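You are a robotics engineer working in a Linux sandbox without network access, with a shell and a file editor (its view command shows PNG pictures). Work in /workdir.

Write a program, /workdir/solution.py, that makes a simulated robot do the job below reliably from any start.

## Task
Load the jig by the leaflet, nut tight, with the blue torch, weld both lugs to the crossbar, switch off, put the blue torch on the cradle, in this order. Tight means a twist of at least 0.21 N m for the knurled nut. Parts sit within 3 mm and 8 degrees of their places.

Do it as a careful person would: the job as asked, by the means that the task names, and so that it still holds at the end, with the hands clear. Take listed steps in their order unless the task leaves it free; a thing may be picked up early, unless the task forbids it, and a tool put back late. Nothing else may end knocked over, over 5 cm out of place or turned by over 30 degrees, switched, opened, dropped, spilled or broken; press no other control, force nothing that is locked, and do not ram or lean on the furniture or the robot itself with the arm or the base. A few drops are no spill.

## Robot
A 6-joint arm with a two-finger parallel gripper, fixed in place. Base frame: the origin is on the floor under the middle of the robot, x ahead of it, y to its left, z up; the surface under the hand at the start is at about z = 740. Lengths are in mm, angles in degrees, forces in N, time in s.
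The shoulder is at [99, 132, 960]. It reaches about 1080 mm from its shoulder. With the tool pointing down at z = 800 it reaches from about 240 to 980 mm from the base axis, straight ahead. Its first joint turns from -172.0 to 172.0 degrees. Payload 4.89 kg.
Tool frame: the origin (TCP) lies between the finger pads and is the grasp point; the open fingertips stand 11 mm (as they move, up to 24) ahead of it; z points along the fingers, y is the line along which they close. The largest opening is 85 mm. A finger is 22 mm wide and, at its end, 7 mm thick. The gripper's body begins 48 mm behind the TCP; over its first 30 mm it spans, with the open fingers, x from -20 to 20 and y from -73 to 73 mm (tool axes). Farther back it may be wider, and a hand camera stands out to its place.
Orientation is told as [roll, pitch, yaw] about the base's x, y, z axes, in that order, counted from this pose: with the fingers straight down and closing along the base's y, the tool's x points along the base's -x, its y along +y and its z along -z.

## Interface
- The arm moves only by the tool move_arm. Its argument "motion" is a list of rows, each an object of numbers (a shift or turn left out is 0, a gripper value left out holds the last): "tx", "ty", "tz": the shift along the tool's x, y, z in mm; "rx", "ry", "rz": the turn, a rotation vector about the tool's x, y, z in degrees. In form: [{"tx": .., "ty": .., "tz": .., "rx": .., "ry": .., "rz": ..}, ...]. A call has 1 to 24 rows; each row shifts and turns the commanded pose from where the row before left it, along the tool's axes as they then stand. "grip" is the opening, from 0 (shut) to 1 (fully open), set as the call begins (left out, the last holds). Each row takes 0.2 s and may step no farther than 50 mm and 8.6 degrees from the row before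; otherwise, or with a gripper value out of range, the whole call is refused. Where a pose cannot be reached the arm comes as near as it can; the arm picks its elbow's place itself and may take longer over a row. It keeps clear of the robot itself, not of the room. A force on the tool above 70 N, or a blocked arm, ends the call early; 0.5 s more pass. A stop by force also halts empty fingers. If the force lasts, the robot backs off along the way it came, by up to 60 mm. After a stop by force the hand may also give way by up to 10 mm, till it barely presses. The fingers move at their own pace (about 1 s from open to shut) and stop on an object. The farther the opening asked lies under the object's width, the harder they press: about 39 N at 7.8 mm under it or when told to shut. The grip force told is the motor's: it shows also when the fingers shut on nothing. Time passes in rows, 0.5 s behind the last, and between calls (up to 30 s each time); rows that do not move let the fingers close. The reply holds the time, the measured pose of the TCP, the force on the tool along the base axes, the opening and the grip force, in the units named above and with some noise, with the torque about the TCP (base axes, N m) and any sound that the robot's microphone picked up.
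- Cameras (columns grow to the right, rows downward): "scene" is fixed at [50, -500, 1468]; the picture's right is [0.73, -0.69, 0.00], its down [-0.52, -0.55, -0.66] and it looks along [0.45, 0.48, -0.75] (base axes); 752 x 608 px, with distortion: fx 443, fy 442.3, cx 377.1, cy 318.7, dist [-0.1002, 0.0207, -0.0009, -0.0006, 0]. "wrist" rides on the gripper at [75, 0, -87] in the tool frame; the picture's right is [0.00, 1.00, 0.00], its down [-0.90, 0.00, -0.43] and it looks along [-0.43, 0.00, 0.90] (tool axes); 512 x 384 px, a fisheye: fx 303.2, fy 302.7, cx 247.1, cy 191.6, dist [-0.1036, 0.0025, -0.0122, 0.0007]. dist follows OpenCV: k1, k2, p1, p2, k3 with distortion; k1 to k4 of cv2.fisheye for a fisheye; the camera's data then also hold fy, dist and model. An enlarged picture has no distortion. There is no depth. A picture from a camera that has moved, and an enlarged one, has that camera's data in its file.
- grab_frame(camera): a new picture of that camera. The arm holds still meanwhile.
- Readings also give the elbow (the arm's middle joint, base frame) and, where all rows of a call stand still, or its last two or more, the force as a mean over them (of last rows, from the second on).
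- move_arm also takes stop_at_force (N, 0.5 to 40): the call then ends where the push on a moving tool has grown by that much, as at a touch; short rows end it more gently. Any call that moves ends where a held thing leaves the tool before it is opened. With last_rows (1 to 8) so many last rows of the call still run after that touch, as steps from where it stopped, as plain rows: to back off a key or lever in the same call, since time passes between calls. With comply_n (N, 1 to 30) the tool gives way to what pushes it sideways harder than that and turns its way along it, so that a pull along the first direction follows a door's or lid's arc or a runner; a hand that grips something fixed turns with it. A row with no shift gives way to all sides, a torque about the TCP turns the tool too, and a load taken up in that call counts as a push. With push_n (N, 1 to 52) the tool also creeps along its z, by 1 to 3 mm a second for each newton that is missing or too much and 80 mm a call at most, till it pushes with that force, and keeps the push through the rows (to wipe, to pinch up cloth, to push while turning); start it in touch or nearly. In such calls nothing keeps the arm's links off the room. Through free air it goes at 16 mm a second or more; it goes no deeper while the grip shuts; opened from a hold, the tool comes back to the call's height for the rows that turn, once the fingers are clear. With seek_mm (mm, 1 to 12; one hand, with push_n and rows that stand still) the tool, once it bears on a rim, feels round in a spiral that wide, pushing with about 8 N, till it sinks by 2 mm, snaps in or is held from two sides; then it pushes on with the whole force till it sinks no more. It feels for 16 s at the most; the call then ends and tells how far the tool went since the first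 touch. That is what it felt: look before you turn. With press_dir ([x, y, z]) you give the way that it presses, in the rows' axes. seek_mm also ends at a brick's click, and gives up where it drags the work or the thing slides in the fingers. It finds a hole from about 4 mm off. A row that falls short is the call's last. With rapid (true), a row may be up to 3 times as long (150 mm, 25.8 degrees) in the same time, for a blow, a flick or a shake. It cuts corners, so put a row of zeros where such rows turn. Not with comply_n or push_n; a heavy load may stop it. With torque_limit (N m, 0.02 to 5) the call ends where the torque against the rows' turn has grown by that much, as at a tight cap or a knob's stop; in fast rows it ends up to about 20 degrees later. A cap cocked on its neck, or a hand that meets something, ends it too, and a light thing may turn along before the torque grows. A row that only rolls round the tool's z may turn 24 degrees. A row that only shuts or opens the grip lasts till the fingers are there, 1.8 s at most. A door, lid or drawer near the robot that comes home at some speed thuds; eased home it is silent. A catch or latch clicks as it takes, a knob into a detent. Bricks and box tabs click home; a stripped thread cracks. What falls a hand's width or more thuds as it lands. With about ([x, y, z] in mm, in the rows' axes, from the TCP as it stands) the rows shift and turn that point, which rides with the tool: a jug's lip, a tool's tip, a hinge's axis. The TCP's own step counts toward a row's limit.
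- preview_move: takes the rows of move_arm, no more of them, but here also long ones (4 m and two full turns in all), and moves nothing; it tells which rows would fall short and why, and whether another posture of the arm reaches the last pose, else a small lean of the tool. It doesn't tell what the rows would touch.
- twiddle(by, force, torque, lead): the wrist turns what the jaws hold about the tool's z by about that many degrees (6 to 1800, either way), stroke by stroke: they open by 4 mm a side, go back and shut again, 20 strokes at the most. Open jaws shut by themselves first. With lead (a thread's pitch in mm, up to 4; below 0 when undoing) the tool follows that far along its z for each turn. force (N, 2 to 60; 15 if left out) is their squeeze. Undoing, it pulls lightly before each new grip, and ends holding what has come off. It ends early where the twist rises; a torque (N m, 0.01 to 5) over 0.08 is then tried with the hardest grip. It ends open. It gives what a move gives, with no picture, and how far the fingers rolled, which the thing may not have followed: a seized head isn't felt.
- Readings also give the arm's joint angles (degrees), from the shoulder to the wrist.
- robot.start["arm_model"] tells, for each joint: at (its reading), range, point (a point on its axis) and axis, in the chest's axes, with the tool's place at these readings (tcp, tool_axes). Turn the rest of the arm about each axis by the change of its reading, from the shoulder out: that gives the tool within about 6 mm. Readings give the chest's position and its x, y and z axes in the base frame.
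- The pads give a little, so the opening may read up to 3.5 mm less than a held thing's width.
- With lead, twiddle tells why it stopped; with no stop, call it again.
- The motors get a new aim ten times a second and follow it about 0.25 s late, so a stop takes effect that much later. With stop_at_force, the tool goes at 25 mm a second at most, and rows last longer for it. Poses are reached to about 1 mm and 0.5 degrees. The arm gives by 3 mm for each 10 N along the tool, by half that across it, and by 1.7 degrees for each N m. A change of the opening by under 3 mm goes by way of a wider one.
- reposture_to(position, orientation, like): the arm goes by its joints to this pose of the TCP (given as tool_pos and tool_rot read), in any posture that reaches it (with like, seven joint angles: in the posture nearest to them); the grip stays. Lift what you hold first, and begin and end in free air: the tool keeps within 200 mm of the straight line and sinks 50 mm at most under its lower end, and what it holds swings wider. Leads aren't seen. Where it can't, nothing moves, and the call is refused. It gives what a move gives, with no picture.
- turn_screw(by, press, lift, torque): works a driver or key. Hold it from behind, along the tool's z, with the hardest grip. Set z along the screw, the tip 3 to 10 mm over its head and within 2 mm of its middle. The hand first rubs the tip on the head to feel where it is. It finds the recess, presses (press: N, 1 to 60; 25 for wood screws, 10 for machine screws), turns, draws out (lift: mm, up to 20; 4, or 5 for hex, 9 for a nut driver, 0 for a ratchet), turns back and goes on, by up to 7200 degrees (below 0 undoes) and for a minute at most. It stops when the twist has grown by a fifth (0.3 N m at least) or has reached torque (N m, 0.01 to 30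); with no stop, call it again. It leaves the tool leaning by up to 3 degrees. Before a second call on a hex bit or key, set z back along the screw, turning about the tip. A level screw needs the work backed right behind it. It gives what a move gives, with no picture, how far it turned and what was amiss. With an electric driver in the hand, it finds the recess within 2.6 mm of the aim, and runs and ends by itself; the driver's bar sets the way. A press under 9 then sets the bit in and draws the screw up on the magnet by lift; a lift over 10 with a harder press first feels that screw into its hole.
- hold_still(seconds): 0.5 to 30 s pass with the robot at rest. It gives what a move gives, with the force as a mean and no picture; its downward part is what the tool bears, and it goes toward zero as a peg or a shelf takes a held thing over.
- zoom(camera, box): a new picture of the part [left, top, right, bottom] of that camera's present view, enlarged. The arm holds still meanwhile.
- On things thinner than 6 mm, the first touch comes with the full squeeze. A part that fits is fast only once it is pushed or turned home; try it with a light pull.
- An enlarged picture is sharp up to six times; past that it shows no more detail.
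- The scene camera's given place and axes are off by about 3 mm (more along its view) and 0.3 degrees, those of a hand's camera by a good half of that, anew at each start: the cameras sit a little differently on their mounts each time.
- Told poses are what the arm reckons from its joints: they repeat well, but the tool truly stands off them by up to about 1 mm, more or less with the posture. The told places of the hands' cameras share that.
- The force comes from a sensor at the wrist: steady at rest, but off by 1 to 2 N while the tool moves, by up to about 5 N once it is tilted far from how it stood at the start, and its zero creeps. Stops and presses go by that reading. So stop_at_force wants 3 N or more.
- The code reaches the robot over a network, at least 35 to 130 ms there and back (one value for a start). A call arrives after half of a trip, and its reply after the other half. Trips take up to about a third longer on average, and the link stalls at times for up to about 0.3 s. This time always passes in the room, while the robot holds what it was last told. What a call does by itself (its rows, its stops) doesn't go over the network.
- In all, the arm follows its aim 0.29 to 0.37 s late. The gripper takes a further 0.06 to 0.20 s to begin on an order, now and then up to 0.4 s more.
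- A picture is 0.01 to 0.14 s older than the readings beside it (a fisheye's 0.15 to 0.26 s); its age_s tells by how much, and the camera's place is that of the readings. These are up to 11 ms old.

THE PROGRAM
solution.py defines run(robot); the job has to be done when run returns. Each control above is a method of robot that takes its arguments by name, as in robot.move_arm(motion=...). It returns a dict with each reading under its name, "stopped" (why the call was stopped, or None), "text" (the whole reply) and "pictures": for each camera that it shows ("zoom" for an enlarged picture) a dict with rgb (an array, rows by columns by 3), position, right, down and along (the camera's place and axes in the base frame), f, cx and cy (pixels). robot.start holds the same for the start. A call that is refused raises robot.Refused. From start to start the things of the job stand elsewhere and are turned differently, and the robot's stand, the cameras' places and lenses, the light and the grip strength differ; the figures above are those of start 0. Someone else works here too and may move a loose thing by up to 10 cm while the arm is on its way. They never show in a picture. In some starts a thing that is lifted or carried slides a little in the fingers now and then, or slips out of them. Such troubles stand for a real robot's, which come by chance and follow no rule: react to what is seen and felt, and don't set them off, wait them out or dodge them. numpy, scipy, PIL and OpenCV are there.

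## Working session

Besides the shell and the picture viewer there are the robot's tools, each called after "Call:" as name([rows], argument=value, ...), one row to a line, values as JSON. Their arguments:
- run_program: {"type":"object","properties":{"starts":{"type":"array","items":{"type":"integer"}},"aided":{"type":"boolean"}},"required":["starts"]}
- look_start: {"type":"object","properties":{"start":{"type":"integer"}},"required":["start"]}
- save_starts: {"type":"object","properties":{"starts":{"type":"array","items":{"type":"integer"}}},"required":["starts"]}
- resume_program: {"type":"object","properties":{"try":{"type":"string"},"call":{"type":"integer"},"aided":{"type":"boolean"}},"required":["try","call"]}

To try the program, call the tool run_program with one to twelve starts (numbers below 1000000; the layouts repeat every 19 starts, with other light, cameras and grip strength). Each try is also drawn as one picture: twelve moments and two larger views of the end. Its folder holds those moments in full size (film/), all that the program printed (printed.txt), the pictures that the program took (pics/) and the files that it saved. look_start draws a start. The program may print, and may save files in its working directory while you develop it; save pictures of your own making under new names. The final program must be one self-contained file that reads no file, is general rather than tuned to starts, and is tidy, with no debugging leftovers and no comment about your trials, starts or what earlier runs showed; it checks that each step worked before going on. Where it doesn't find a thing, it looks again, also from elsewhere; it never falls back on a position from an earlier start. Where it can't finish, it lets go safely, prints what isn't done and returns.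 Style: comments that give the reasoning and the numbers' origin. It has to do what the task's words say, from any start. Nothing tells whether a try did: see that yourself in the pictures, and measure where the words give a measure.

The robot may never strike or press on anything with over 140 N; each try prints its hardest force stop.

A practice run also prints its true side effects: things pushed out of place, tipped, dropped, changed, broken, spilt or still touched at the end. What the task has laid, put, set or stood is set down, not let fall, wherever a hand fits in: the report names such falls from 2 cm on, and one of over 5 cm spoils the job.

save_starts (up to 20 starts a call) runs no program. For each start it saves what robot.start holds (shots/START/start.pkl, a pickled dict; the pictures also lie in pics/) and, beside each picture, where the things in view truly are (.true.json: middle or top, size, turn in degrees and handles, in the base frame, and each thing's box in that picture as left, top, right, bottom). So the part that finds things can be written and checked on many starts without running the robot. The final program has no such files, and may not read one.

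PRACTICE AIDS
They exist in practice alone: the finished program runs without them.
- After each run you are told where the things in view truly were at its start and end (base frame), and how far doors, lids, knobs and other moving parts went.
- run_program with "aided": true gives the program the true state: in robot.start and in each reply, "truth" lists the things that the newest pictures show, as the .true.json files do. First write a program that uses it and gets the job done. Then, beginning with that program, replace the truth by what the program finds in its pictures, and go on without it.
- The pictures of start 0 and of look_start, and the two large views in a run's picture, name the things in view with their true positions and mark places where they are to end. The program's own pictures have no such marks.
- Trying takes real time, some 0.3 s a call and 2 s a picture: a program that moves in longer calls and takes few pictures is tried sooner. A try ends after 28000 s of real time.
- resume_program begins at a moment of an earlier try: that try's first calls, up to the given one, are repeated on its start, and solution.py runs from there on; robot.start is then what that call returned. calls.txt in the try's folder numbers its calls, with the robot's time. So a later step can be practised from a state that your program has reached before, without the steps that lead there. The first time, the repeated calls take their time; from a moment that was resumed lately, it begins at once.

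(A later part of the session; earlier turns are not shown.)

```bash
cd /workdir; ls; ls dev runs; cat solution.py
```

```text
dev
pics
runs
shots
solution.py
start0
dev:
jigs.pkl
lay.py
lib0.py
lib1.py
m3.py
meas.py
meas2.py
mont.py

runs:
002_start4
003_start4
004_start4
005_start4
006_start4
007_start19
007_start20
007_start21
007_start22
import numpy as np, cv2, pickle, math
from scipy.spatial.transform import Rotation as Rot
Z=np.array([0,0,1.])
R0=np.diag([-1.,1,-1])
def rot_of(rpy): return Rot.from_euler('xyz',rpy,degrees=True).as_matrix()@R0
def rpy_of(R): return Rot.from_matrix(R@R0.T).as_euler('xyz',degrees=True)
def down(yaw): return rot_of([0,0,yaw])
def pose(yaw,pitch=0.,roll=0.): return down(yaw)@Rot.from_euler('yx',[pitch,roll],degrees=True).as_matrix()
def rv2R(v): return cv2.Rodrigues(np.asarray(v,float))[0]
def R2rv(R): return Rot.from_matrix(R).as_rotvec()
CAM_P=np.array([75.,0,-87.4]); TILT=np.radians(25.55)
CAM_R=np.array([[0,1,0],[-np.cos(TILT),0,-np.sin(TILT)],[-np.sin(TILT),0,np.cos(TILT)]]).T
MODEL={'at': [-16.61, -0.5, 0.0, 100.6, 100.1, 90.0, -16.59], 'range': [[-170.0, 170.0], [-95.0, 112.0], [0.0, 0.0], [2.0, 164.0], [-66.0, 273.0], [-170.0, 170.0], [-175.0, 175.0]], 'point': [[60.0, 0.0, 0.0], [99.5, 132.2, 0.0], [99.5, 132.2, 0.0], [58.5, 7.8, 425.0], [428.3, -102.6, 356.2], [464.6, 19.1, 356.2], [560.4, -9.5, 256.2]], 'axis': [[0.0, 0.0, 1.0], [0.2859, 0.9583, 0.0], [0.0, 0.0, 0.0], [0.2859, 0.9583, 0.0], [-0.2859, -0.9583, 0.0], [-0.9583, 0.2859, 0.0], [0.0, 0.0, -1.0]], 'tcp': [560.4, -9.5, 114.2], 'tool_axes': [[-1.0, 0.0003, 0.0], [0.0003, 1.0, 0.0], [0.0, 0.0, -1.0]]}
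class Arm:
    def __init__(s,robot):
        s.r=robot; s.last=robot.start; m=robot.start.get('arm_model',MODEL); s.m={k:np.array(v,float) for k,v in m.items()}
        s.lens=robot.start['pictures'].get('wrist') or dict(f=303.2,fy=302.7,cx=247.1,cy=191.6,dist=[-0.1036,0.0025,-0.0122,0.0007])
    @property
    def p(s): return np.array(s.last['tool_pos'],float)
    @property
    def R(s): return rot_of(s.last['tool_rot'])
    def fk(s,q):
        R=np.eye(3);t=np.array([0,0,960.]);P=[];A=[]
        for a,c,d in zip(s.m['axis'],s.m['point'],np.radians(q-s.m['at'])):
            P.append(R@c+t);A.append(R@a); R=R@rv2R(a*d); t=P[-1]-R@c
        return R@s.m['tcp']+t,R@s.m['tool_axes'].T,np.array(P),np.array(A)
    def ik(s,p,R):
        q=np.array([np.degrees(np.arctan2(p[1],p[0]-60))-12,25,0,85,110,90,0.])
        Rt=s.fk(q)[1]; x=Rt.T@R; q[6]=np.degrees(np.arctan2(x[1,0]-x[0,1],x[0,0]+x[1,1]))
        for i in range(40):
            pt,Rt,P,A=s.fk(q); e=np.r_[p-pt,300*R2rv(R@Rt.T)]
            if np.linalg.norm(e)<.2: q[6]=(q[6]+180)%360-180; return q
            Jm=np.vstack([np.cross(A,pt-P).T,300*A.T]); d=np.degrees(np.linalg.solve(Jm.T@Jm+100*np.eye(7),Jm.T@e))
            q=q+d*min(1,25/np.abs(d).max()); q[3]=max(q[3],5)
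        return None
    def follow(s,poses,still=0,**kw):
        pc,Rc=s.p,s.R; rows=[]
        for p,R in poses:
            rows.append(dict(zip(('tx','ty','tz','rx','ry','rz'),map(float,np.r_[Rc.T@(p-pc),np.degrees(R2rv(Rc.T@R))])))); pc,Rc=p,R
        rows+=[dict(tx=0.)]*still
        for i in range(0,len(rows),24):
            s.last=s.r.move_arm(motion=rows[i:i+24],**kw)
            if s.last['stopped']: break
        return s.last
    def line(s,p0,R0,p1,R1,step):
        rv=R2rv(R0.T@R1); ang=np.degrees(np.linalg.norm(rv)); q0=q1=None
        if ang>30: q0,q1=s.ik(p0,R0),s.ik(p1,R1)
        if q0 is not None and q1 is not None:
            Rs=[s.fk(q0+(q1-q0)*t)[1] for t in np.linspace(0,1,13)]
            ang=12*max(np.degrees(np.linalg.norm(R2rv(a.T@b))) for a,b in zip(Rs,Rs[1:]))
            at=lambda t:s.fk(q0+(q1-q0)*t)[1]
        else: at=lambda t:R0@rv2R(rv*t)
        n=max(1,math.ceil(np.linalg.norm(p1-p0)/step),math.ceil(ang/8))
        return [(p0+(p1-p0)*k/n,at(k/n) if k<n else R1) for k in range(1,n+1)]
    def go(s,*legs,step=45,**kw):
        pc,Rc=s.p,s.R; poses=[]
        for leg in legs:
            p=np.array(leg[0],float); R=Rc if leg[1] is None else leg[1]
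            poses+=s.line(pc,Rc,p,R,leg[2] if len(leg)>2 else step); pc,Rc=p,R
        return s.follow(poses,**kw)
def mv(a,p,R=None,**kw): return a.go((p,R),**kw)
def fine(a,p,R,**kw):
    mv(a,p,R,**kw); return mv(a,p,R)
def show(tag,r):
    print(tag,'t',r['t'],r['tool_pos'],r['tool_rot'],'F',r['contact_force'],'T',r['wrist_torque'],'op',r['opening'],r['grasp_force'],'STOP:' ,(r['stopped'] or '')[:70],[l[:120] for l in r['text'].split('\n') if l.split(':')[0] not in ('t','tool_pos','tool_rot','contact_force','wrist_torque','opening','grasp_force','joint angles','elbow','chest position','chest axes',"joints allow a turn about the tool's z of",'mean force') and not l.startswith('stopped in row')])
def grip(a,mm):
    a.last=a.r.move_arm(motion=[dict(tx=0)],grip=mm/85.); return a.last
def fish(cam,q):
    q=np.atleast_2d(q); r=np.hypot(q[:,0],q[:,1])+1e-9; th=np.arctan2(r,q[:,2]); k=cam['dist']
    d=th*(1+k[0]*th**2+k[1]*th**4+k[2]*th**6+k[3]*th**8)
    return np.c_[cam['f']*d*q[:,0]/r+cam['cx'],cam['fy']*d*q[:,1]/r+cam['cy']]
SHOTS=[]
def snap(a,P,half,tag=''):
    cam=a.lens
    C=a.p+a.R@CAM_P; M=a.R@CAM_R; q=M.T@(np.array(P,float)-C)
    uv=fish(cam,q)[0]; h=cam['f']*half/np.linalg.norm(q)
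    box=[max(0,uv[0]-h),max(0,uv[1]-h),min(512,uv[0]+h),min(384,uv[1]+h)]
    z=a.r.zoom(camera='wrist',box=[int(round(b)) for b in box])
    SHOTS.append(dict(tag=tag,pic=z['pictures']['zoom'],p=a.last['tool_pos'],rot=a.last['tool_rot'],truth=z.get('truth'),op=a.last['opening']))
    pickle.dump(SHOTS,open('shots.pkl','wb'))
    return z
def view(a,P,yaw,pitch,dist,half,tag='',off=10):
    R=pose(yaw,pitch); M=R@CAM_R
    d=M@np.array([0,-np.sin(np.radians(off)),np.cos(np.radians(off))])
    p=np.array(P,float)-d*dist-R@CAM_P
    mv(a,p,R,still=2)
    return snap(a,P,half,tag)
def project(pic,P):
    M=np.c_[pic['right'],pic['down'],pic['along']]; q=(P-pic['position'])@M
    if pic.get('model')=='fisheye': return fish(pic,q)
    x=q[:,:2]/np.maximum(q[:,2:],1); 
    if pic.get('model')=='radial':
        k=pic['dist']; r2=np.minimum((x**2).sum(1,keepdims=True),3); x=x*(1+k[0]*r2+k[1]*r2**2)
    return x*[pic['f'],pic.get('fy',pic['f'])]+[pic['cx'],pic['cy']]
def ortho(pic,z,res=1.5):
    X,Y=np.meshgrid(np.arange(-200,1200,res),np.arange(-1100,1100,res)); uv=project(pic,np.c_[X.ravel(),Y.ravel(),np.full(X.size,z)]).reshape(*X.shape,2).astype(np.float32)
    return cv2.remap(pic['rgb'],uv[...,0],uv[...,1],cv2.INTER_LINEAR)
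def findjig(pic):
    im=ortho(pic,756).astype(np.float32); y=(np.minimum(im[...,0],im[...,1])-im[...,2])/(im.max(2)+15)
    m=cv2.morphologyEx((y>.27).astype(np.uint8),cv2.MORPH_CLOSE,np.ones((5,5)))
    n,l,st,c=cv2.connectedComponentsWithStats(m); c=c*1.5+[-200,-1100]; c=c[(st[:,4]*2.25>120)&(st[:,4]*2.25<900)]
    best=(12,None)
    for a in c:
        for b in c:
            d=np.linalg.norm(b-a)
            if abs(d-170)<8:
                u=(b-a)/d; v=np.array([-u[1],u[0]]); e=np.linalg.norm(c-((a+b)/2-112*u+40*v),axis=1).min()+abs(d-170)
                if e<best[0]: best=(e,((a+b)/2,np.degrees(np.arctan2(u[1],u[0]))))
    return best[1]
def view2(a,P,yaw,pitch,dist,half,tag,off=10,side=0):
    for k in range(8):
        R=pose(yaw,pitch-5*k); M=R@CAM_R
        d=M@np.array([np.sin(np.radians(side)),-np.sin(np.radians(off)),np.cos(np.radians(off))]); d/=np.linalg.norm(d)
        p=np.array(P,float)-d*dist-R@CAM_P
        q=a.ik(p,R)
        if q is not None and q[3]>18: break
    mv(a,p,R,still=1)
    return snap(a,P,half,tag)
def run(robot):
    a=Arm(robot); pics=robot.start['pictures']; things={}
    def note(r):
        for t in r.get('truth') or []:
            if 'centre' in t: things[(t['name'],tuple(t['centre']))]=t
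    note(robot.start)
    j=findjig(pics['wrist']) or findjig(pics['scene'])
    az0=np.degrees(np.arctan2(a.p[1],a.p[0]))
    for d in (0,35,-35,70,-70):
        if j is not None: break
        az=az0+(d if az0<0 else -d); mv(a,[560*np.cos(np.radians(az)),560*np.sin(np.radians(az)),1060],down(az),still=1)
        j=findjig(robot.grab_frame(camera='wrist')['pictures']['wrist']); print('sweep',az,j)
    O=np.r_[j[0],756]; JY=j[1]; JR=Rot.from_euler('z',JY,degrees=True).as_matrix()
    for yaw,pitch in ((-90,10),(0,10),(90,10),(0,-20)):
        view2(a,O,JY+yaw,pitch,300,140,'cal',off=14)
    for u,vs in ((-50,(460,230,0,-230,-460)),(170,(-460,-230,0,230,460))):
        for v in vs: note(view2(a,O+JR@[u,v,-16],JY,10,430,170,'survey',off=15.5))
    loose=[t for t in things.values() if t['name'] in ('locating pin','pivot bush','copper spacer','knurled nut')]
    loose.sort(key=lambda t:-((np.array(t['centre'])-O)@JR)[1]); seen=set()
    for t in loose:
        if t['tilt']==0 and t['name'] in seen: continue
        if t['tilt']==0: seen.add(t['name'])
        P=np.array(t['centre']); az=np.degrees(np.arctan2(P[1],P[0]))
        for side in (15,-15): view2(a,P,az,-5,250,55,'close %s %s'%(t['name'],t['centre']),side=side)
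    pickle.dump(dict(things=things,jig=j,start=robot.start),open('meta.pkl','wb'))
```

```bash
cd /workdir; cat dev/lay.py; cat dev/meas.py; cat dev/mont.py; ls runs/007_start19 runs/007_start19/pics | head -80
```

```text
from lib1 import *
import json
def project(pic,P):
    M=np.c_[pic['right'],pic['down'],pic['along']]; q=(P-pic['position'])@M
    if pic.get('model')=='fisheye': return fish(pic,q)
    x=q[:,:2]/np.maximum(q[:,2:],1); 
    if pic.get('model')=='radial':
        k=pic['dist']; r2=np.minimum((x**2).sum(1,keepdims=True),3); x=x*(1+k[0]*r2+k[1]*r2**2)
    return x*[pic['f'],pic.get('fy',pic['f'])]+[pic['cx'],pic['cy']]
def ortho(pic,z,res=1.5):
    X,Y=np.meshgrid(np.arange(-200,1200,res),np.arange(-1100,1100,res)); uv=project(pic,np.c_[X.ravel(),Y.ravel(),np.full(X.size,z)]).reshape(*X.shape,2).astype(np.float32)
    return cv2.remap(pic['rgb'],uv[...,0],uv[...,1],cv2.INTER_LINEAR)
def findjig(pic):
    im=ortho(pic,756).astype(np.float32); y=(np.minimum(im[...,0],im[...,1])-im[...,2])/(im.max(2)+15)
    m=cv2.morphologyEx((y>.27).astype(np.uint8),cv2.MORPH_CLOSE,np.ones((5,5)))
    n,l,st,c=cv2.connectedComponentsWithStats(m); c=c*1.5+[-200,-1100]; c=c[(st[:,4]*2.25>120)&(st[:,4]*2.25<900)]
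    best=(12,None)
    for a in c:
        for b in c:
            d=np.linalg.norm(b-a)
            if abs(d-170)<8:
                u=(b-a)/d; v=np.array([-u[1],u[0]]); e=np.linalg.norm(c-((a+b)/2-112*u+40*v),axis=1).min()+abs(d-170)
                if e<best[0]: best=(e,((a+b)/2,np.degrees(np.arctan2(u[1],u[0]))))
    return best
out={}
for s in range(19):
    d=pickle.load(open(f'../shots/{s}/start.pkl','rb'))
    r=[findjig(d['pictures'][c]) for c in ('wrist','scene')]
    j=r[0][1] or r[1][1]
    if j is None: print(s,'none'); continue
    out[s]=j; Rj=Rot.from_euler('z',j[1],degrees=True).as_matrix()[:2,:2]; th={}
    for c in ('scene','wrist'):
        for t in json.load(open(f'../shots/{s}/pics/000_{c}.true.json'))['things']: th[(t['name'],tuple(t.get('centre',t.get('top'))))]=t
    print(s,[k[1] is not None for k in r],j[0].round(),round(j[1],1),'base',(-j[0]@Rj).round(),' '.join('%s%s'%(k[0].split()[-1][:3],tuple(int(x) for x in (np.array(k[1][:2])-j[0])@Rj)) for k in sorted(th) if k[0] not in('red torch button','blue torch','blue torch lead')).replace(', ',','))
pickle.dump(out,open('/workdir/dev/jigs.pkl','wb'))
import sys; sys.path.insert(0,'/workdir/dev')
from lib0 import *
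from scipy.optimize import least_squares
S=pickle.load(open('/workdir/runs/003_start4/shots.pkl','rb'))
def campose(s,x):
    pic=s['pic']; M=np.c_[pic['right'],pic['down'],pic['along']]; U,_,V=np.linalg.svd(M); M=U@V
    return pic['position']+M@x[:3], M@Rot.from_rotvec(x[3:6]).as_matrix()
def proj(s,P,x):
    C,M=campose(s,x); q=(np.atleast_2d(P)-C)@M; pic=s['pic']
    return q[:,:2]/q[:,2:]*pic['f']+[pic['cx'],pic['cy']]
def back(s,uv,z,x):
    C,M=campose(s,x); pic=s['pic']; d=M@np.array([(uv[0]-pic['cx'])/pic['f'],(uv[1]-pic['cy'])/pic['f'],1])
    return C+d*(z-C[2])/d[2]
def plane(s,O,U,V,half,res,x):
    n=int(2*half/res); g=(np.arange(n)-(n-1)/2)*res
    P=np.array(O)+g[None,:,None]*np.array(U)+g[:,None,None]*np.array(V)
    uv=proj(s,P.reshape(-1,3),x).reshape(n,n,2).astype(np.float32)
    return cv2.remap(s['pic']['rgb'],uv[...,0],uv[...,1],cv2.INTER_CUBIC)
def ringc(s,P,x):
    im=plane(s,P,[1,0,0],[0,1,0],20,0.1,x).astype(float)
    y=(im[...,0]+im[...,1])/2-im[...,2]
    m=(y>(np.percentile(y,90)+np.percentile(y,40))/2).astype(np.uint8)
    c=max(cv2.findContours(m,cv2.RETR_EXTERNAL,cv2.CHAIN_APPROX_NONE)[0],key=cv2.contourArea)
    (u,v),(a,b),_=cv2.fitEllipse(c)
    return np.array(P)+[(u-199.5)*.1,(v-199.5)*.1,0],a*.1,b*.1
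if __name__=='__main__':
    x=np.zeros(6)
    A=back(S[0],[246,214],756,x);B=back(S[0],[247,425],756,x);print(A,B)
    obs=[]
    for i in range(6):
        for k,P in enumerate((A,B)):
            c,a,b=ringc(S[i],P,x); print(i,k,c.round(2),round(a,2),round(b,2)); obs.append((i,k,proj(S[i],c,x)[0]))
    def res(v):
        return np.concatenate([proj(S[i],v[6+3*k:9+3*k],v[:6])[0]-uv for i,k,uv in obs])
    r=least_squares(res,np.r_[x,A,B],x_scale=[1,1,1,.003,.003,.003]+[1]*6); print(r.x.round(4),np.degrees(r.x[3:6]),r.fun.round(2),np.linalg.norm(r.x[6:9]-r.x[9:12]))
    np.save('/tmp/cal4.npy',r.x)
    for s in S[:8]:
        R=rot_of(s['rot']); pic=s['pic']; print((R.T@(pic['position']-s['p'])).round(2),(R.T@pic['along']).round(4),(R.T@pic['right']).round(4))
import sys
from PIL import Image
out=sys.argv[1]; cols=int(sys.argv[2]); fs=sys.argv[3:]
ims=[Image.open(f).convert('RGB') for f in fs]
w=max(i.width for i in ims); h=max(i.height for i in ims)
W=Image.new('RGB',(w*cols,h*((len(ims)+cols-1)//cols)))
for k,i in enumerate(ims): W.paste(i,((k%cols)*w,(k//cols)*h))
if W.width>1600: W=W.resize((1600,int(W.height*1600/W.width)),Image.LANCZOS)
W.save(out)
runs/007_start19:
calls.txt
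film
film.png
meta.pkl
pics
printed.txt
shots.pkl
solution.py

runs/007_start19/pics:
000_scene.json
000_scene.png
000_wrist.json
000_wrist.png
002_zoom.json
002_zoom.png
005_zoom.json
005_zoom.png
007_zoom.json
007_zoom.png
010_zoom.json
010_zoom.png
012_zoom.json
012_zoom.png
015_zoom.json
015_zoom.png
017_zoom.json
017_zoom.png
019_zoom.json
019_zoom.png
022_zoom.json
022_zoom.png
024_zoom.json
024_zoom.png
026_zoom.json
026_zoom.png
029_zoom.json
029_zoom.png
031_zoom.json
031_zoom.png
033_zoom.json
033_zoom.png
036_zoom.json
036_zoom.png
038_zoom.json
038_zoom.png
040_zoom.json
040_zoom.png
042_zoom.json
042_zoom.png
045_zoom.json
045_zoom.png
047_zoom.json
047_zoom.png
049_zoom.json
049_zoom.png
052_zoom.json
052_zoom.png
054_zoom.json
054_zoom.png
056_zoom.json
056_zoom.png
```

Call:
run_program(starts=[23,24,25,26,27,28,29,30], aided=true)

```text
start 23: the program ran to its end; ended at 53 s after 44 calls; force stops 0; side effects: none; picture: runs/008_start23/film.png
truly, at the start (base frame, mm): crossbar middle [677.0, -301.0, 760.0], turned -130.0 degrees; locating pin middle [815.0, -332.0, 777.0], turned -43.0 degrees; pivot bush middle [865.0, -217.0, 777.0], turned 137.0 degrees; copper spacer middle [236.0, -503.0, 750.0], turned -91.0 degrees; lug plate middle [267.0, -588.0, 763.0], turned -134.0 degrees; locating pin middle [517.0, -364.0, 793.0], turned -148.0 degrees; pivot bush middle [822.0, -141.0, 777.0], turned 171.0 degrees; copper spacer middle [469.0, -549.0, 750.0], turned -144.0 degrees; lug plate middle [212.0, -646.0, 763.0], turned -134.0 degrees; clamp strap middle [787.0, -251.0, 764.0], turned -135.0 degrees; knurled nut middle [960.0, -157.0, 748.0], turned 164.0 degrees; blue torch middle [479.0, -738.0, 807.0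], turned -135.0 degrees; cradle top [460.0, -756.0, 819.0], turned -135.0 degrees; blue lug board middle [283.0, -571.0, 752.0], turned -134.0 degrees; red torch button middle [492.0, -724.0, 856.0], slid to -0.0 (shut 0.0, open 4.0)
truly, at the end (base frame, mm): crossbar middle [677.0, -301.0, 760.0], turned -130.0 degrees; locating pin middle [815.0, -332.0, 777.0], turned -43.0 degrees; pivot bush middle [865.0, -217.0, 777.0], turned 137.0 degrees; copper spacer middle [236.0, -503.0, 750.0], turned -91.0 degrees; lug plate middle [267.0, -588.0, 763.0], turned -134.0 degrees; locating pin middle [517.0, -364.0, 793.0], turned -148.0 degrees; pivot bush middle [822.0, -141.0, 777.0], turned 171.0 degrees; copper spacer middle [469.0, -549.0, 750.0], turned -144.0 degrees; lug plate middle [212.0, -646.0, 763.0], turned -134.0 degrees; clamp strap middle [787.0, -251.0, 764.0], turned -135.0 degrees; knurled nut middle [960.0, -157.0, 748.0], turned 164.0 degrees; blue torch middle [479.0, -738.0, 807.0], turned -135.0 degrees; cradle top [460.0, -756.0, 819.0], turned -135.0 degrees; blue lug board middle [283.0, -571.0, 752.0], turned -134.0 degrees; leaflet middle [879.0, -637.0, 873.0], turned -117.0 degrees; blue pin board middle [756.0, -169.0, 754.0], turned -135.0 degrees
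truly, parts that move: red torch button slides from 0 (shut) to 4 (open) mm: -0 at the start, -0 to -0 on the way, -0 at the end

start 24: the program ran to its end; ended at 59 s after 48 calls; force stops 0; side effects: none; picture: runs/008_start24/film.png
truly, at the start (base frame, mm): crossbar middle [748.0, 207.0, 760.0], turned -90.0 degrees; locating pin middle [781.0, 100.0, 793.0], turned -34.0 degrees; pivot bush middle [589.0, 183.0, 765.0], turned 15.0 degrees; copper spacer middle [711.0, -344.0, 750.0], turned -123.0 degrees; lug plate middle [605.0, -228.0, 763.0], turned -96.0 degrees; locating pin middle [686.0, 601.0, 751.0], turned 160.0 degrees; pivot bush middle [712.0, 309.0, 765.0], turned -99.0 degrees; copper spacer middle [719.0, -251.0, 750.0], turned 136.0 degrees; lug plate middle [597.0, -307.0, 763.0], turned -96.0 degrees; clamp strap middle [797.0, 369.0, 764.0], turned -98.0 degrees; knurled nut middle [890.0, 327.0, 748.0], turned -105.0 degrees; blue torch middle [910.0, -234.0, 807.0], turned -90.0 degrees; cradle top [910.0, -260.0, 819.0], turned -90.0 degrees; blue lug board middle [608.0, -205.0, 752.0], turned -96.0 degrees
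truly, at the end (base frame, mm): crossbar middle [748.0, 207.0, 760.0], turned -90.0 degrees; locating pin middle [781.0, 100.0, 793.0], turned -34.0 degrees; pivot bush middle [589.0, 183.0, 765.0], turned 15.0 degrees; copper spacer middle [711.0, -344.0, 750.0], turned -123.0 degrees; lug plate middle [605.0, -228.0, 763.0], turned -96.0 degrees; locating pin middle [686.0, 601.0, 751.0], turned 160.0 degrees; pivot bush middle [712.0, 309.0, 765.0], turned -99.0 degrees; copper spacer middle [719.0, -251.0, 750.0], turned 136.0 degrees; lug plate middle [597.0, -307.0, 763.0], turned -96.0 degrees; clamp strap middle [797.0, 369.0, 764.0], turned -98.0 degrees; knurled nut middle [890.0, 327.0, 748.0], turned -105.0 degrees; blue torch middle [910.0, -234.0, 807.0], turned -90.0 degrees; cradle top [910.0, -260.0, 819.0], turned -90.0 degrees; red torch button middle [910.0, -214.0, 856.0], slid to -0.0 (shut 0.0, open 4.0); blue lug board middle [608.0, -205.0, 752.0], turned -96.0 degrees; blue torch lead middle [949.0, -476.0, 764.0]
truly, parts that move: red torch button slides from 0 (shut) to 4 (open) mm: -0 at the start, -0 to -0 on the way, -0 at the end

start 25: the program ran to its end; ended at 61 s after 44 calls; force stops 0; side effects: none; picture: runs/008_start25/film.png
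truly, at the start (base frame, mm): crossbar middle [595.0, -218.0, 760.0], turned 46.0 degrees; locating pin middle [524.0, -370.0, 793.0], turned 13.0 degrees; pivot bush middle [859.0, -260.0, 765.0], turned -151.0 degrees; copper spacer middle [158.0, -662.0, 750.0], turned 145.0 degrees; lug plate middle [309.0, -518.0, 763.0], turned -135.0 degrees; locating pin middle [885.0, -65.0, 777.0], turned 34.0 degrees; pivot bush middle [738.0, -127.0, 777.0], turned 35.0 degrees; copper spacer middle [444.0, -541.0, 750.0], turned 74.0 degrees; lug plate middle [253.0, -575.0, 763.0], turned -135.0 degrees; clamp strap middle [757.0, -178.0, 764.0], turned -132.0 degrees; knurled nut middle [885.0, -169.0, 748.0], turned -129.0 degrees; blue torch middle [443.0, -702.0, 807.0], turned -135.0 degrees; cradle top [425.0, -721.0, 819.0], turned -135.0 degrees; blue pin board middle [722.0, -98.0, 754.0], turned -132.0 degrees
truly, at the end (base frame, mm): crossbar middle [595.0, -218.0, 760.0], turned 46.0 degrees; locating pin middle [524.0, -370.0, 793.0], turned 13.0 degrees; pivot bush middle [859.0, -260.0, 765.0], turned -151.0 degrees; copper spacer middle [158.0, -662.0, 750.0], turned 145.0 degrees; lug plate middle [309.0, -518.0, 763.0], turned -135.0 degrees; copper spacer middle [444.0, -541.0, 750.0], turned 74.0 degrees; lug plate middle [253.0, -575.0, 763.0], turned -135.0 degrees; clamp strap middle [757.0, -178.0, 764.0], turned -132.0 degrees; knurled nut middle [885.0, -169.0, 748.0], turned -129.0 degrees; blue torch middle [443.0, -702.0, 807.0], turned -135.0 degrees; cradle top [425.0, -721.0, 819.0], turned -135.0 degrees; red torch button middle [457.0, -689.0, 856.0], slid to -0.0 (shut 0.0, open 4.0); blue lug board middle [326.0, -501.0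, 752.0], turned -135.0 degrees; leaflet middle [869.0, -594.0, 873.0], turned -121.0 degrees
truly, parts that move: red torch button slides from 0 (shut) to 4 (open) mm: -0 at the start, -0 to -0 on the way, -0 at the end

start 26: the program ran to its end; ended at 52 s after 44 calls; force stops 0; side effects: none; picture: runs/008_start26/film.png
truly, at the start (base frame, mm): crossbar middle [130.0, 589.0, 760.0], turned 135.0 degrees; locating pin middle [127.0, 905.0, 777.0], turned -124.0 degrees; pivot bush middle [122.0, 460.0, 765.0], turned -92.0 degrees; copper spacer middle [543.0, 383.0, 750.0], turned -136.0 degrees; lug plate middle [507.0, 319.0, 763.0], turned -71.0 degrees; locating pin middle [86.0, 694.0, 789.0], turned -109.0 degrees; pivot bush middle [19.0, 552.0, 765.0], turned -175.0 degrees; copper spacer middle [412.0, 612.0, 750.0], turned 102.0 degrees; lug plate middle [533.0, 243.0, 763.0], turned -71.0 degrees; clamp strap middle [153.0, 773.0, 764.0], turned -58.0 degrees; knurled nut middle [141.0, 850.0, 760.0], turned 23.0 degrees; blue torch middle [632.0, 443.0, 807.0], turned -45.0 degrees; cradle top [651.0, 424.0, 819.0], turned -45.0 degrees; blue lug board middle [500.0, 341.0, 752.0], turned -71.0 degrees; red torch button middle [618.0, 457.0, 856.0], slid to -0.0 (shut 0.0, open 4.0)
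truly, at the end (base frame, mm): crossbar middle [130.0, 589.0, 760.0], turned 135.0 degrees; locating pin middle [127.0, 905.0, 777.0], turned -124.0 degrees; pivot bush middle [122.0, 460.0, 765.0], turned -92.0 degrees; copper spacer middle [543.0, 383.0, 750.0], turned -136.0 degrees; lug plate middle [507.0, 319.0, 763.0], turned -71.0 degrees; locating pin middle [86.0, 694.0, 789.0], turned -109.0 degrees; pivot bush middle [19.0, 552.0, 765.0], turned -175.0 degrees; copper spacer middle [412.0, 612.0, 750.0], turned 102.0 degrees; clamp strap middle [153.0, 773.0, 764.0], turned -58.0 degrees; knurled nut middle [141.0, 850.0, 760.0], turned 23.0 degrees; blue torch middle [632.0, 443.0, 807.0], turned -45.0 degrees; cradle top [651.0, 424.0, 819.0], turned -45.0 degrees; leaflet middle [548.0, 877.0, 873.0], turned -51.0 degrees; red torch button middle [618.0, 457.0, 856.0], slid to -0.0 (shut 0.0, open 4.0); blue pin board middle [67.0, 761.0, 754.0], turned -58.0 degrees; blue lug board middle [500.0, 341.0, 752.0], turned -71.0 degrees
truly, parts that move: red torch button slides from 0 (shut) to 4 (open) mm: -0 at the start, -0 to -0 on the way, -0 at the end

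start 27: the program ran to its end; ended at 55 s after 44 calls; force stops 0; side effects: none; picture: runs/008_start27/film.png
truly, at the start (base frame, mm): crossbar middle [693.0, 289.0, 760.0], turned -95.0 degrees; locating pin middle [659.0, 149.0, 793.0], turned -14.0 degrees; pivot bush middle [503.0, 444.0, 777.0], turned -177.0 degrees; copper spacer middle [602.0, -56.0, 750.0], turned 36.0 degrees; lug plate middle [541.0, -149.0, 763.0], turned -91.0 degrees; locating pin middle [451.0, 356.0, 777.0], turned -78.0 degrees; pivot bush middle [551.0, 494.0, 777.0], turned -2.0 degrees; copper spacer middle [634.0, -213.0, 750.0], turned 35.0 degrees; lug plate middle [540.0, -229.0, 763.0], turned -91.0 degrees; clamp strap middle [696.0, 428.0, 764.0], turned -84.0 degrees; knurled nut middle [722.0, 554.0, 760.0], turned -67.0 degrees; blue torch middle [810.0, -184.0, 807.0], turned -90.0 degrees; cradle top [810.0, -210.0, 819.0], turned -90.0 degrees; blue lug board middle [541.0, -126.0, 752.0], turned -91.0 degrees; blue pin board middle [612.0, 455.0, 754.0], turned -84.0 degrees
truly, at the end (base frame, mm): crossbar middle [693.0, 289.0, 760.0], turned -95.0 degrees; locating pin middle [659.0, 149.0, 793.0], turned -14.0 degrees; pivot bush middle [503.0, 444.0, 777.0], turned -177.0 degrees; copper spacer middle [602.0, -56.0, 750.0], turned 36.0 degrees; lug plate middle [541.0, -149.0, 763.0], turned -91.0 degrees; locating pin middle [451.0, 356.0, 777.0], turned -78.0 degrees; pivot bush middle [551.0, 494.0, 777.0], turned -2.0 degrees; copper spacer middle [634.0, -213.0, 750.0], turned 35.0 degrees; lug plate middle [540.0, -229.0, 763.0], turned -91.0 degrees; clamp strap middle [696.0, 428.0, 764.0], turned -84.0 degrees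; knurled nut middle [722.0, 554.0, 760.0], turned -67.0 degrees; blue torch middle [810.0, -184.0, 807.0], turned -90.0 degrees; cradle top [810.0, -210.0, 819.0], turned -90.0 degrees; blue lug board middle [541.0, -126.0, 752.0], turned -91.0 degrees; red torch button middle [810.0, -164.0, 856.0], slid to -0.0 (shut 0.0, open 4.0)
truly, parts that move: red torch button slides from 0 (shut) to 4 (open) mm: -0 at the start, -0 to -0 on the way, -0 at the end

start 28: the program ran to its end; ended at 57 s after 48 calls; force stops 0; side effects: none; picture: runs/008_start28/film.png
truly, at the start (base frame, mm): crossbar middle [657.0, -332.0, 760.0], turned -140.0 degrees; locating pin middle [479.0, -409.0, 793.0], turned -78.0 degrees; pivot bush middle [799.0, -462.0, 765.0], turned -159.0 degrees; copper spacer middle [169.0, -731.0, 750.0], turned -80.0 degrees; lug plate middle [298.0, -760.0, 763.0], turned -154.0 degrees; locating pin middle [948.0, -236.0, 777.0], turned -145.0 degrees; pivot bush middle [851.0, -307.0, 750.0], turned -139.0 degrees; copper spacer middle [523.0, -655.0, 750.0], turned 90.0 degrees; lug plate middle [226.0, -795.0, 763.0], turned -154.0 degrees; clamp strap middle [774.0, -284.0, 764.0], turned -136.0 degrees; knurled nut middle [844.0, -410.0, 748.0], turned 61.0 degrees; blue torch middle [479.0, -808.0, 807.0], turned -135.0 degrees; cradle top [460.0, -827.0, 819.0], turned -135.0 degrees
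truly, at the end (base frame, mm): crossbar middle [657.0, -332.0, 760.0], turned -140.0 degrees; locating pin middle [479.0, -409.0, 793.0], turned -78.0 degrees; pivot bush middle [799.0, -462.0, 765.0], turned -159.0 degrees; copper spacer middle [169.0, -731.0, 750.0], turned -80.0 degrees; lug plate middle [298.0, -760.0, 763.0], turned -154.0 degrees; locating pin middle [948.0, -236.0, 777.0], turned -145.0 degrees; pivot bush middle [851.0, -307.0, 750.0], turned -139.0 degrees; copper spacer middle [523.0, -655.0, 750.0], turned 90.0 degrees; lug plate middle [226.0, -795.0, 763.0], turned -154.0 degrees; clamp strap middle [774.0, -284.0, 764.0], turned -136.0 degrees; knurled nut middle [844.0, -410.0, 748.0], turned 61.0 degrees; blue torch middle [479.0, -808.0, 807.0], turned -135.0 degrees; cradle top [460.0, -827.0, 819.0], turned -135.0 degrees; red torch button middle [492.0, -795.0, 856.0], slid to -0.0 (shut 0.0, open 4.0); leaflet middle [880.0, -673.0, 873.0], turned -120.0 degrees; blue lug board middle [319.0, -750.0, 752.0], turned -154.0 degrees
truly, parts that move: red torch button slides from 0 (shut) to 4 (open) mm: -0 at the start, -0 to -0 on the way, -0 at the end

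start 29: the program ran to its end; ended at 56 s after 44 calls; force stops 0; side effects: none; picture: runs/008_start29/film.png
truly, at the start (base frame, mm): crossbar middle [587.0, -120.0, 760.0], turned -135.0 degrees; locating pin middle [808.0, -164.0, 777.0], turned -154.0 degrees; pivot bush middle [496.0, -106.0, 765.0], turned 88.0 degrees; copper spacer middle [506.0, -465.0, 750.0], turned 137.0 degrees; lug plate middle [271.0, -521.0, 763.0], turned -119.0 degrees; locating pin middle [700.0, 65.0, 789.0], turned -130.0 degrees; pivot bush middle [769.0, -209.0, 765.0], turned -74.0 degrees; copper spacer middle [583.0, -376.0, 750.0], turned -157.0 degrees; lug plate middle [232.0, -591.0, 763.0], turned -119.0 degrees; clamp strap middle [734.0, -103.0, 764.0], turned -131.0 degrees; knurled nut middle [889.0, -9.0, 748.0], turned 178.0 degrees; blue torch middle [408.0, -596.0, 807.0], turned -135.0 degrees; cradle top [389.0, -615.0, 819.0], turned -135.0 degrees; blue lug board middle [282.0, -500.0, 752.0], turned -119.0 degrees; red torch button middle [422.0, -582.0, 856.0], slid to -0.0 (shut 0.0, open 4.0)
truly, at the end (base frame, mm): crossbar middle [587.0, -120.0, 760.0], turned -135.0 degrees; locating pin middle [808.0, -164.0, 777.0], turned -154.0 degrees; pivot bush middle [496.0, -106.0, 765.0], turned 88.0 degrees; copper spacer middle [506.0, -465.0, 750.0], turned 137.0 degrees; lug plate middle [271.0, -521.0, 763.0], turned -119.0 degrees; pivot bush middle [769.0, -209.0, 765.0], turned -74.0 degrees; copper spacer middle [583.0, -376.0, 750.0], turned -157.0 degrees; lug plate middle [232.0, -591.0, 763.0], turned -119.0 degrees; clamp strap middle [734.0, -103.0, 764.0], turned -131.0 degrees; knurled nut middle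 [889.0, -9.0, 748.0], turned 178.0 degrees; blue torch middle [408.0, -596.0, 807.0], turned -135.0 degrees; cradle top [389.0, -615.0, 819.0], turned -135.0 degrees; leaflet middle [816.0, -366.0, 873.0], turned -137.0 degrees; red torch button middle [422.0, -582.0, 856.0], slid to -0.0 (shut 0.0, open 4.0); blue pin board middle [696.0, -24.0, 754.0], turned -131.0 degrees; blue lug board middle [282.0, -500.0, 752.0], turned -119.0 degrees
truly, parts that move: red torch button slides from 0 (shut) to 4 (open) mm: -0 at the start, -0 to -0 on the way, -0 at the end

start 30: the program ran to its end; ended at 54 s after 44 calls; force stops 0; side effects: none; picture: runs/008_start30/film.png
truly, at the start (base frame, mm): crossbar middle [488.0, -193.0, 760.0], turned -133.0 degrees; locating pin middle [578.0, -66.0, 789.0], turned -141.0 degrees; pivot bush middle [714.0, -10.0, 777.0], turned 105.0 degrees; copper spacer middle [386.0, -438.0, 750.0], turned -129.0 degrees; lug plate middle [122.0, -478.0, 763.0], turned -131.0 degrees; locating pin middle [677.0, -296.0, 777.0], turned 119.0 degrees; pivot bush middle [346.0, -155.0, 765.0], turned 66.0 degrees; copper spacer middle [295.0, -453.0, 750.0], turned -128.0 degrees; lug plate middle [69.0, -538.0, 763.0], turned -131.0 degrees; clamp strap middle [699.0, -116.0, 764.0], turned -123.0 degrees; knurled nut middle [764.0, -215.0, 748.0], turned 40.0 degrees; blue torch middle [337.0, -667.0, 807.0], turned -135.0 degrees; cradle top [318.0, -686.0, 819.0], turned -135.0 degrees; red torch button middle [351.0, -653.0, 856.0], slid to -0.0 (shut 0.0, open 4.0); blue lug board middle [137.0, -461.0, 752.0], turned -131.0 degrees
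truly, at the end (base frame, mm): crossbar middle [488.0, -193.0, 760.0], turned -133.0 degrees; locating pin middle [578.0, -66.0, 789.0], turned -141.0 degrees; pivot bush middle [714.0, -10.0, 777.0], turned 105.0 degrees; copper spacer middle [386.0, -438.0, 750.0], turned -129.0 degrees; lug plate middle [122.0, -478.0, 763.0], turned -131.0 degrees; locating pin middle [677.0, -296.0, 777.0], turned 119.0 degrees; pivot bush middle [346.0, -155.0, 765.0], turned 66.0 degrees; copper spacer middle [295.0, -453.0, 750.0], turned -128.0 degrees; lug plate middle [69.0, -538.0, 763.0], turned -131.0 degrees; clamp strap middle [699.0, -116.0, 764.0], turned -123.0 degrees; knurled nut middle [764.0, -215.0, 748.0], turned 40.0 degrees; blue torch middle [337.0, -667.0, 807.0], turned -135.0 degrees; cradle top [318.0, -686.0, 819.0], turned -135.0 degrees; red torch button middle [351.0, -653.0, 856.0], slid to -0.0 (shut 0.0, open 4.0); blue lug board middle [137.0, -461.0, 752.0], turned -131.0 degrees; leaflet middle [789.0, -555.0, 873.0], turned -142.0 degrees
truly, parts that move: red torch button slides from 0 (shut) to 4 (open) mm: -0 at the start, -0 to -0 on the way, -0 at the end
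```

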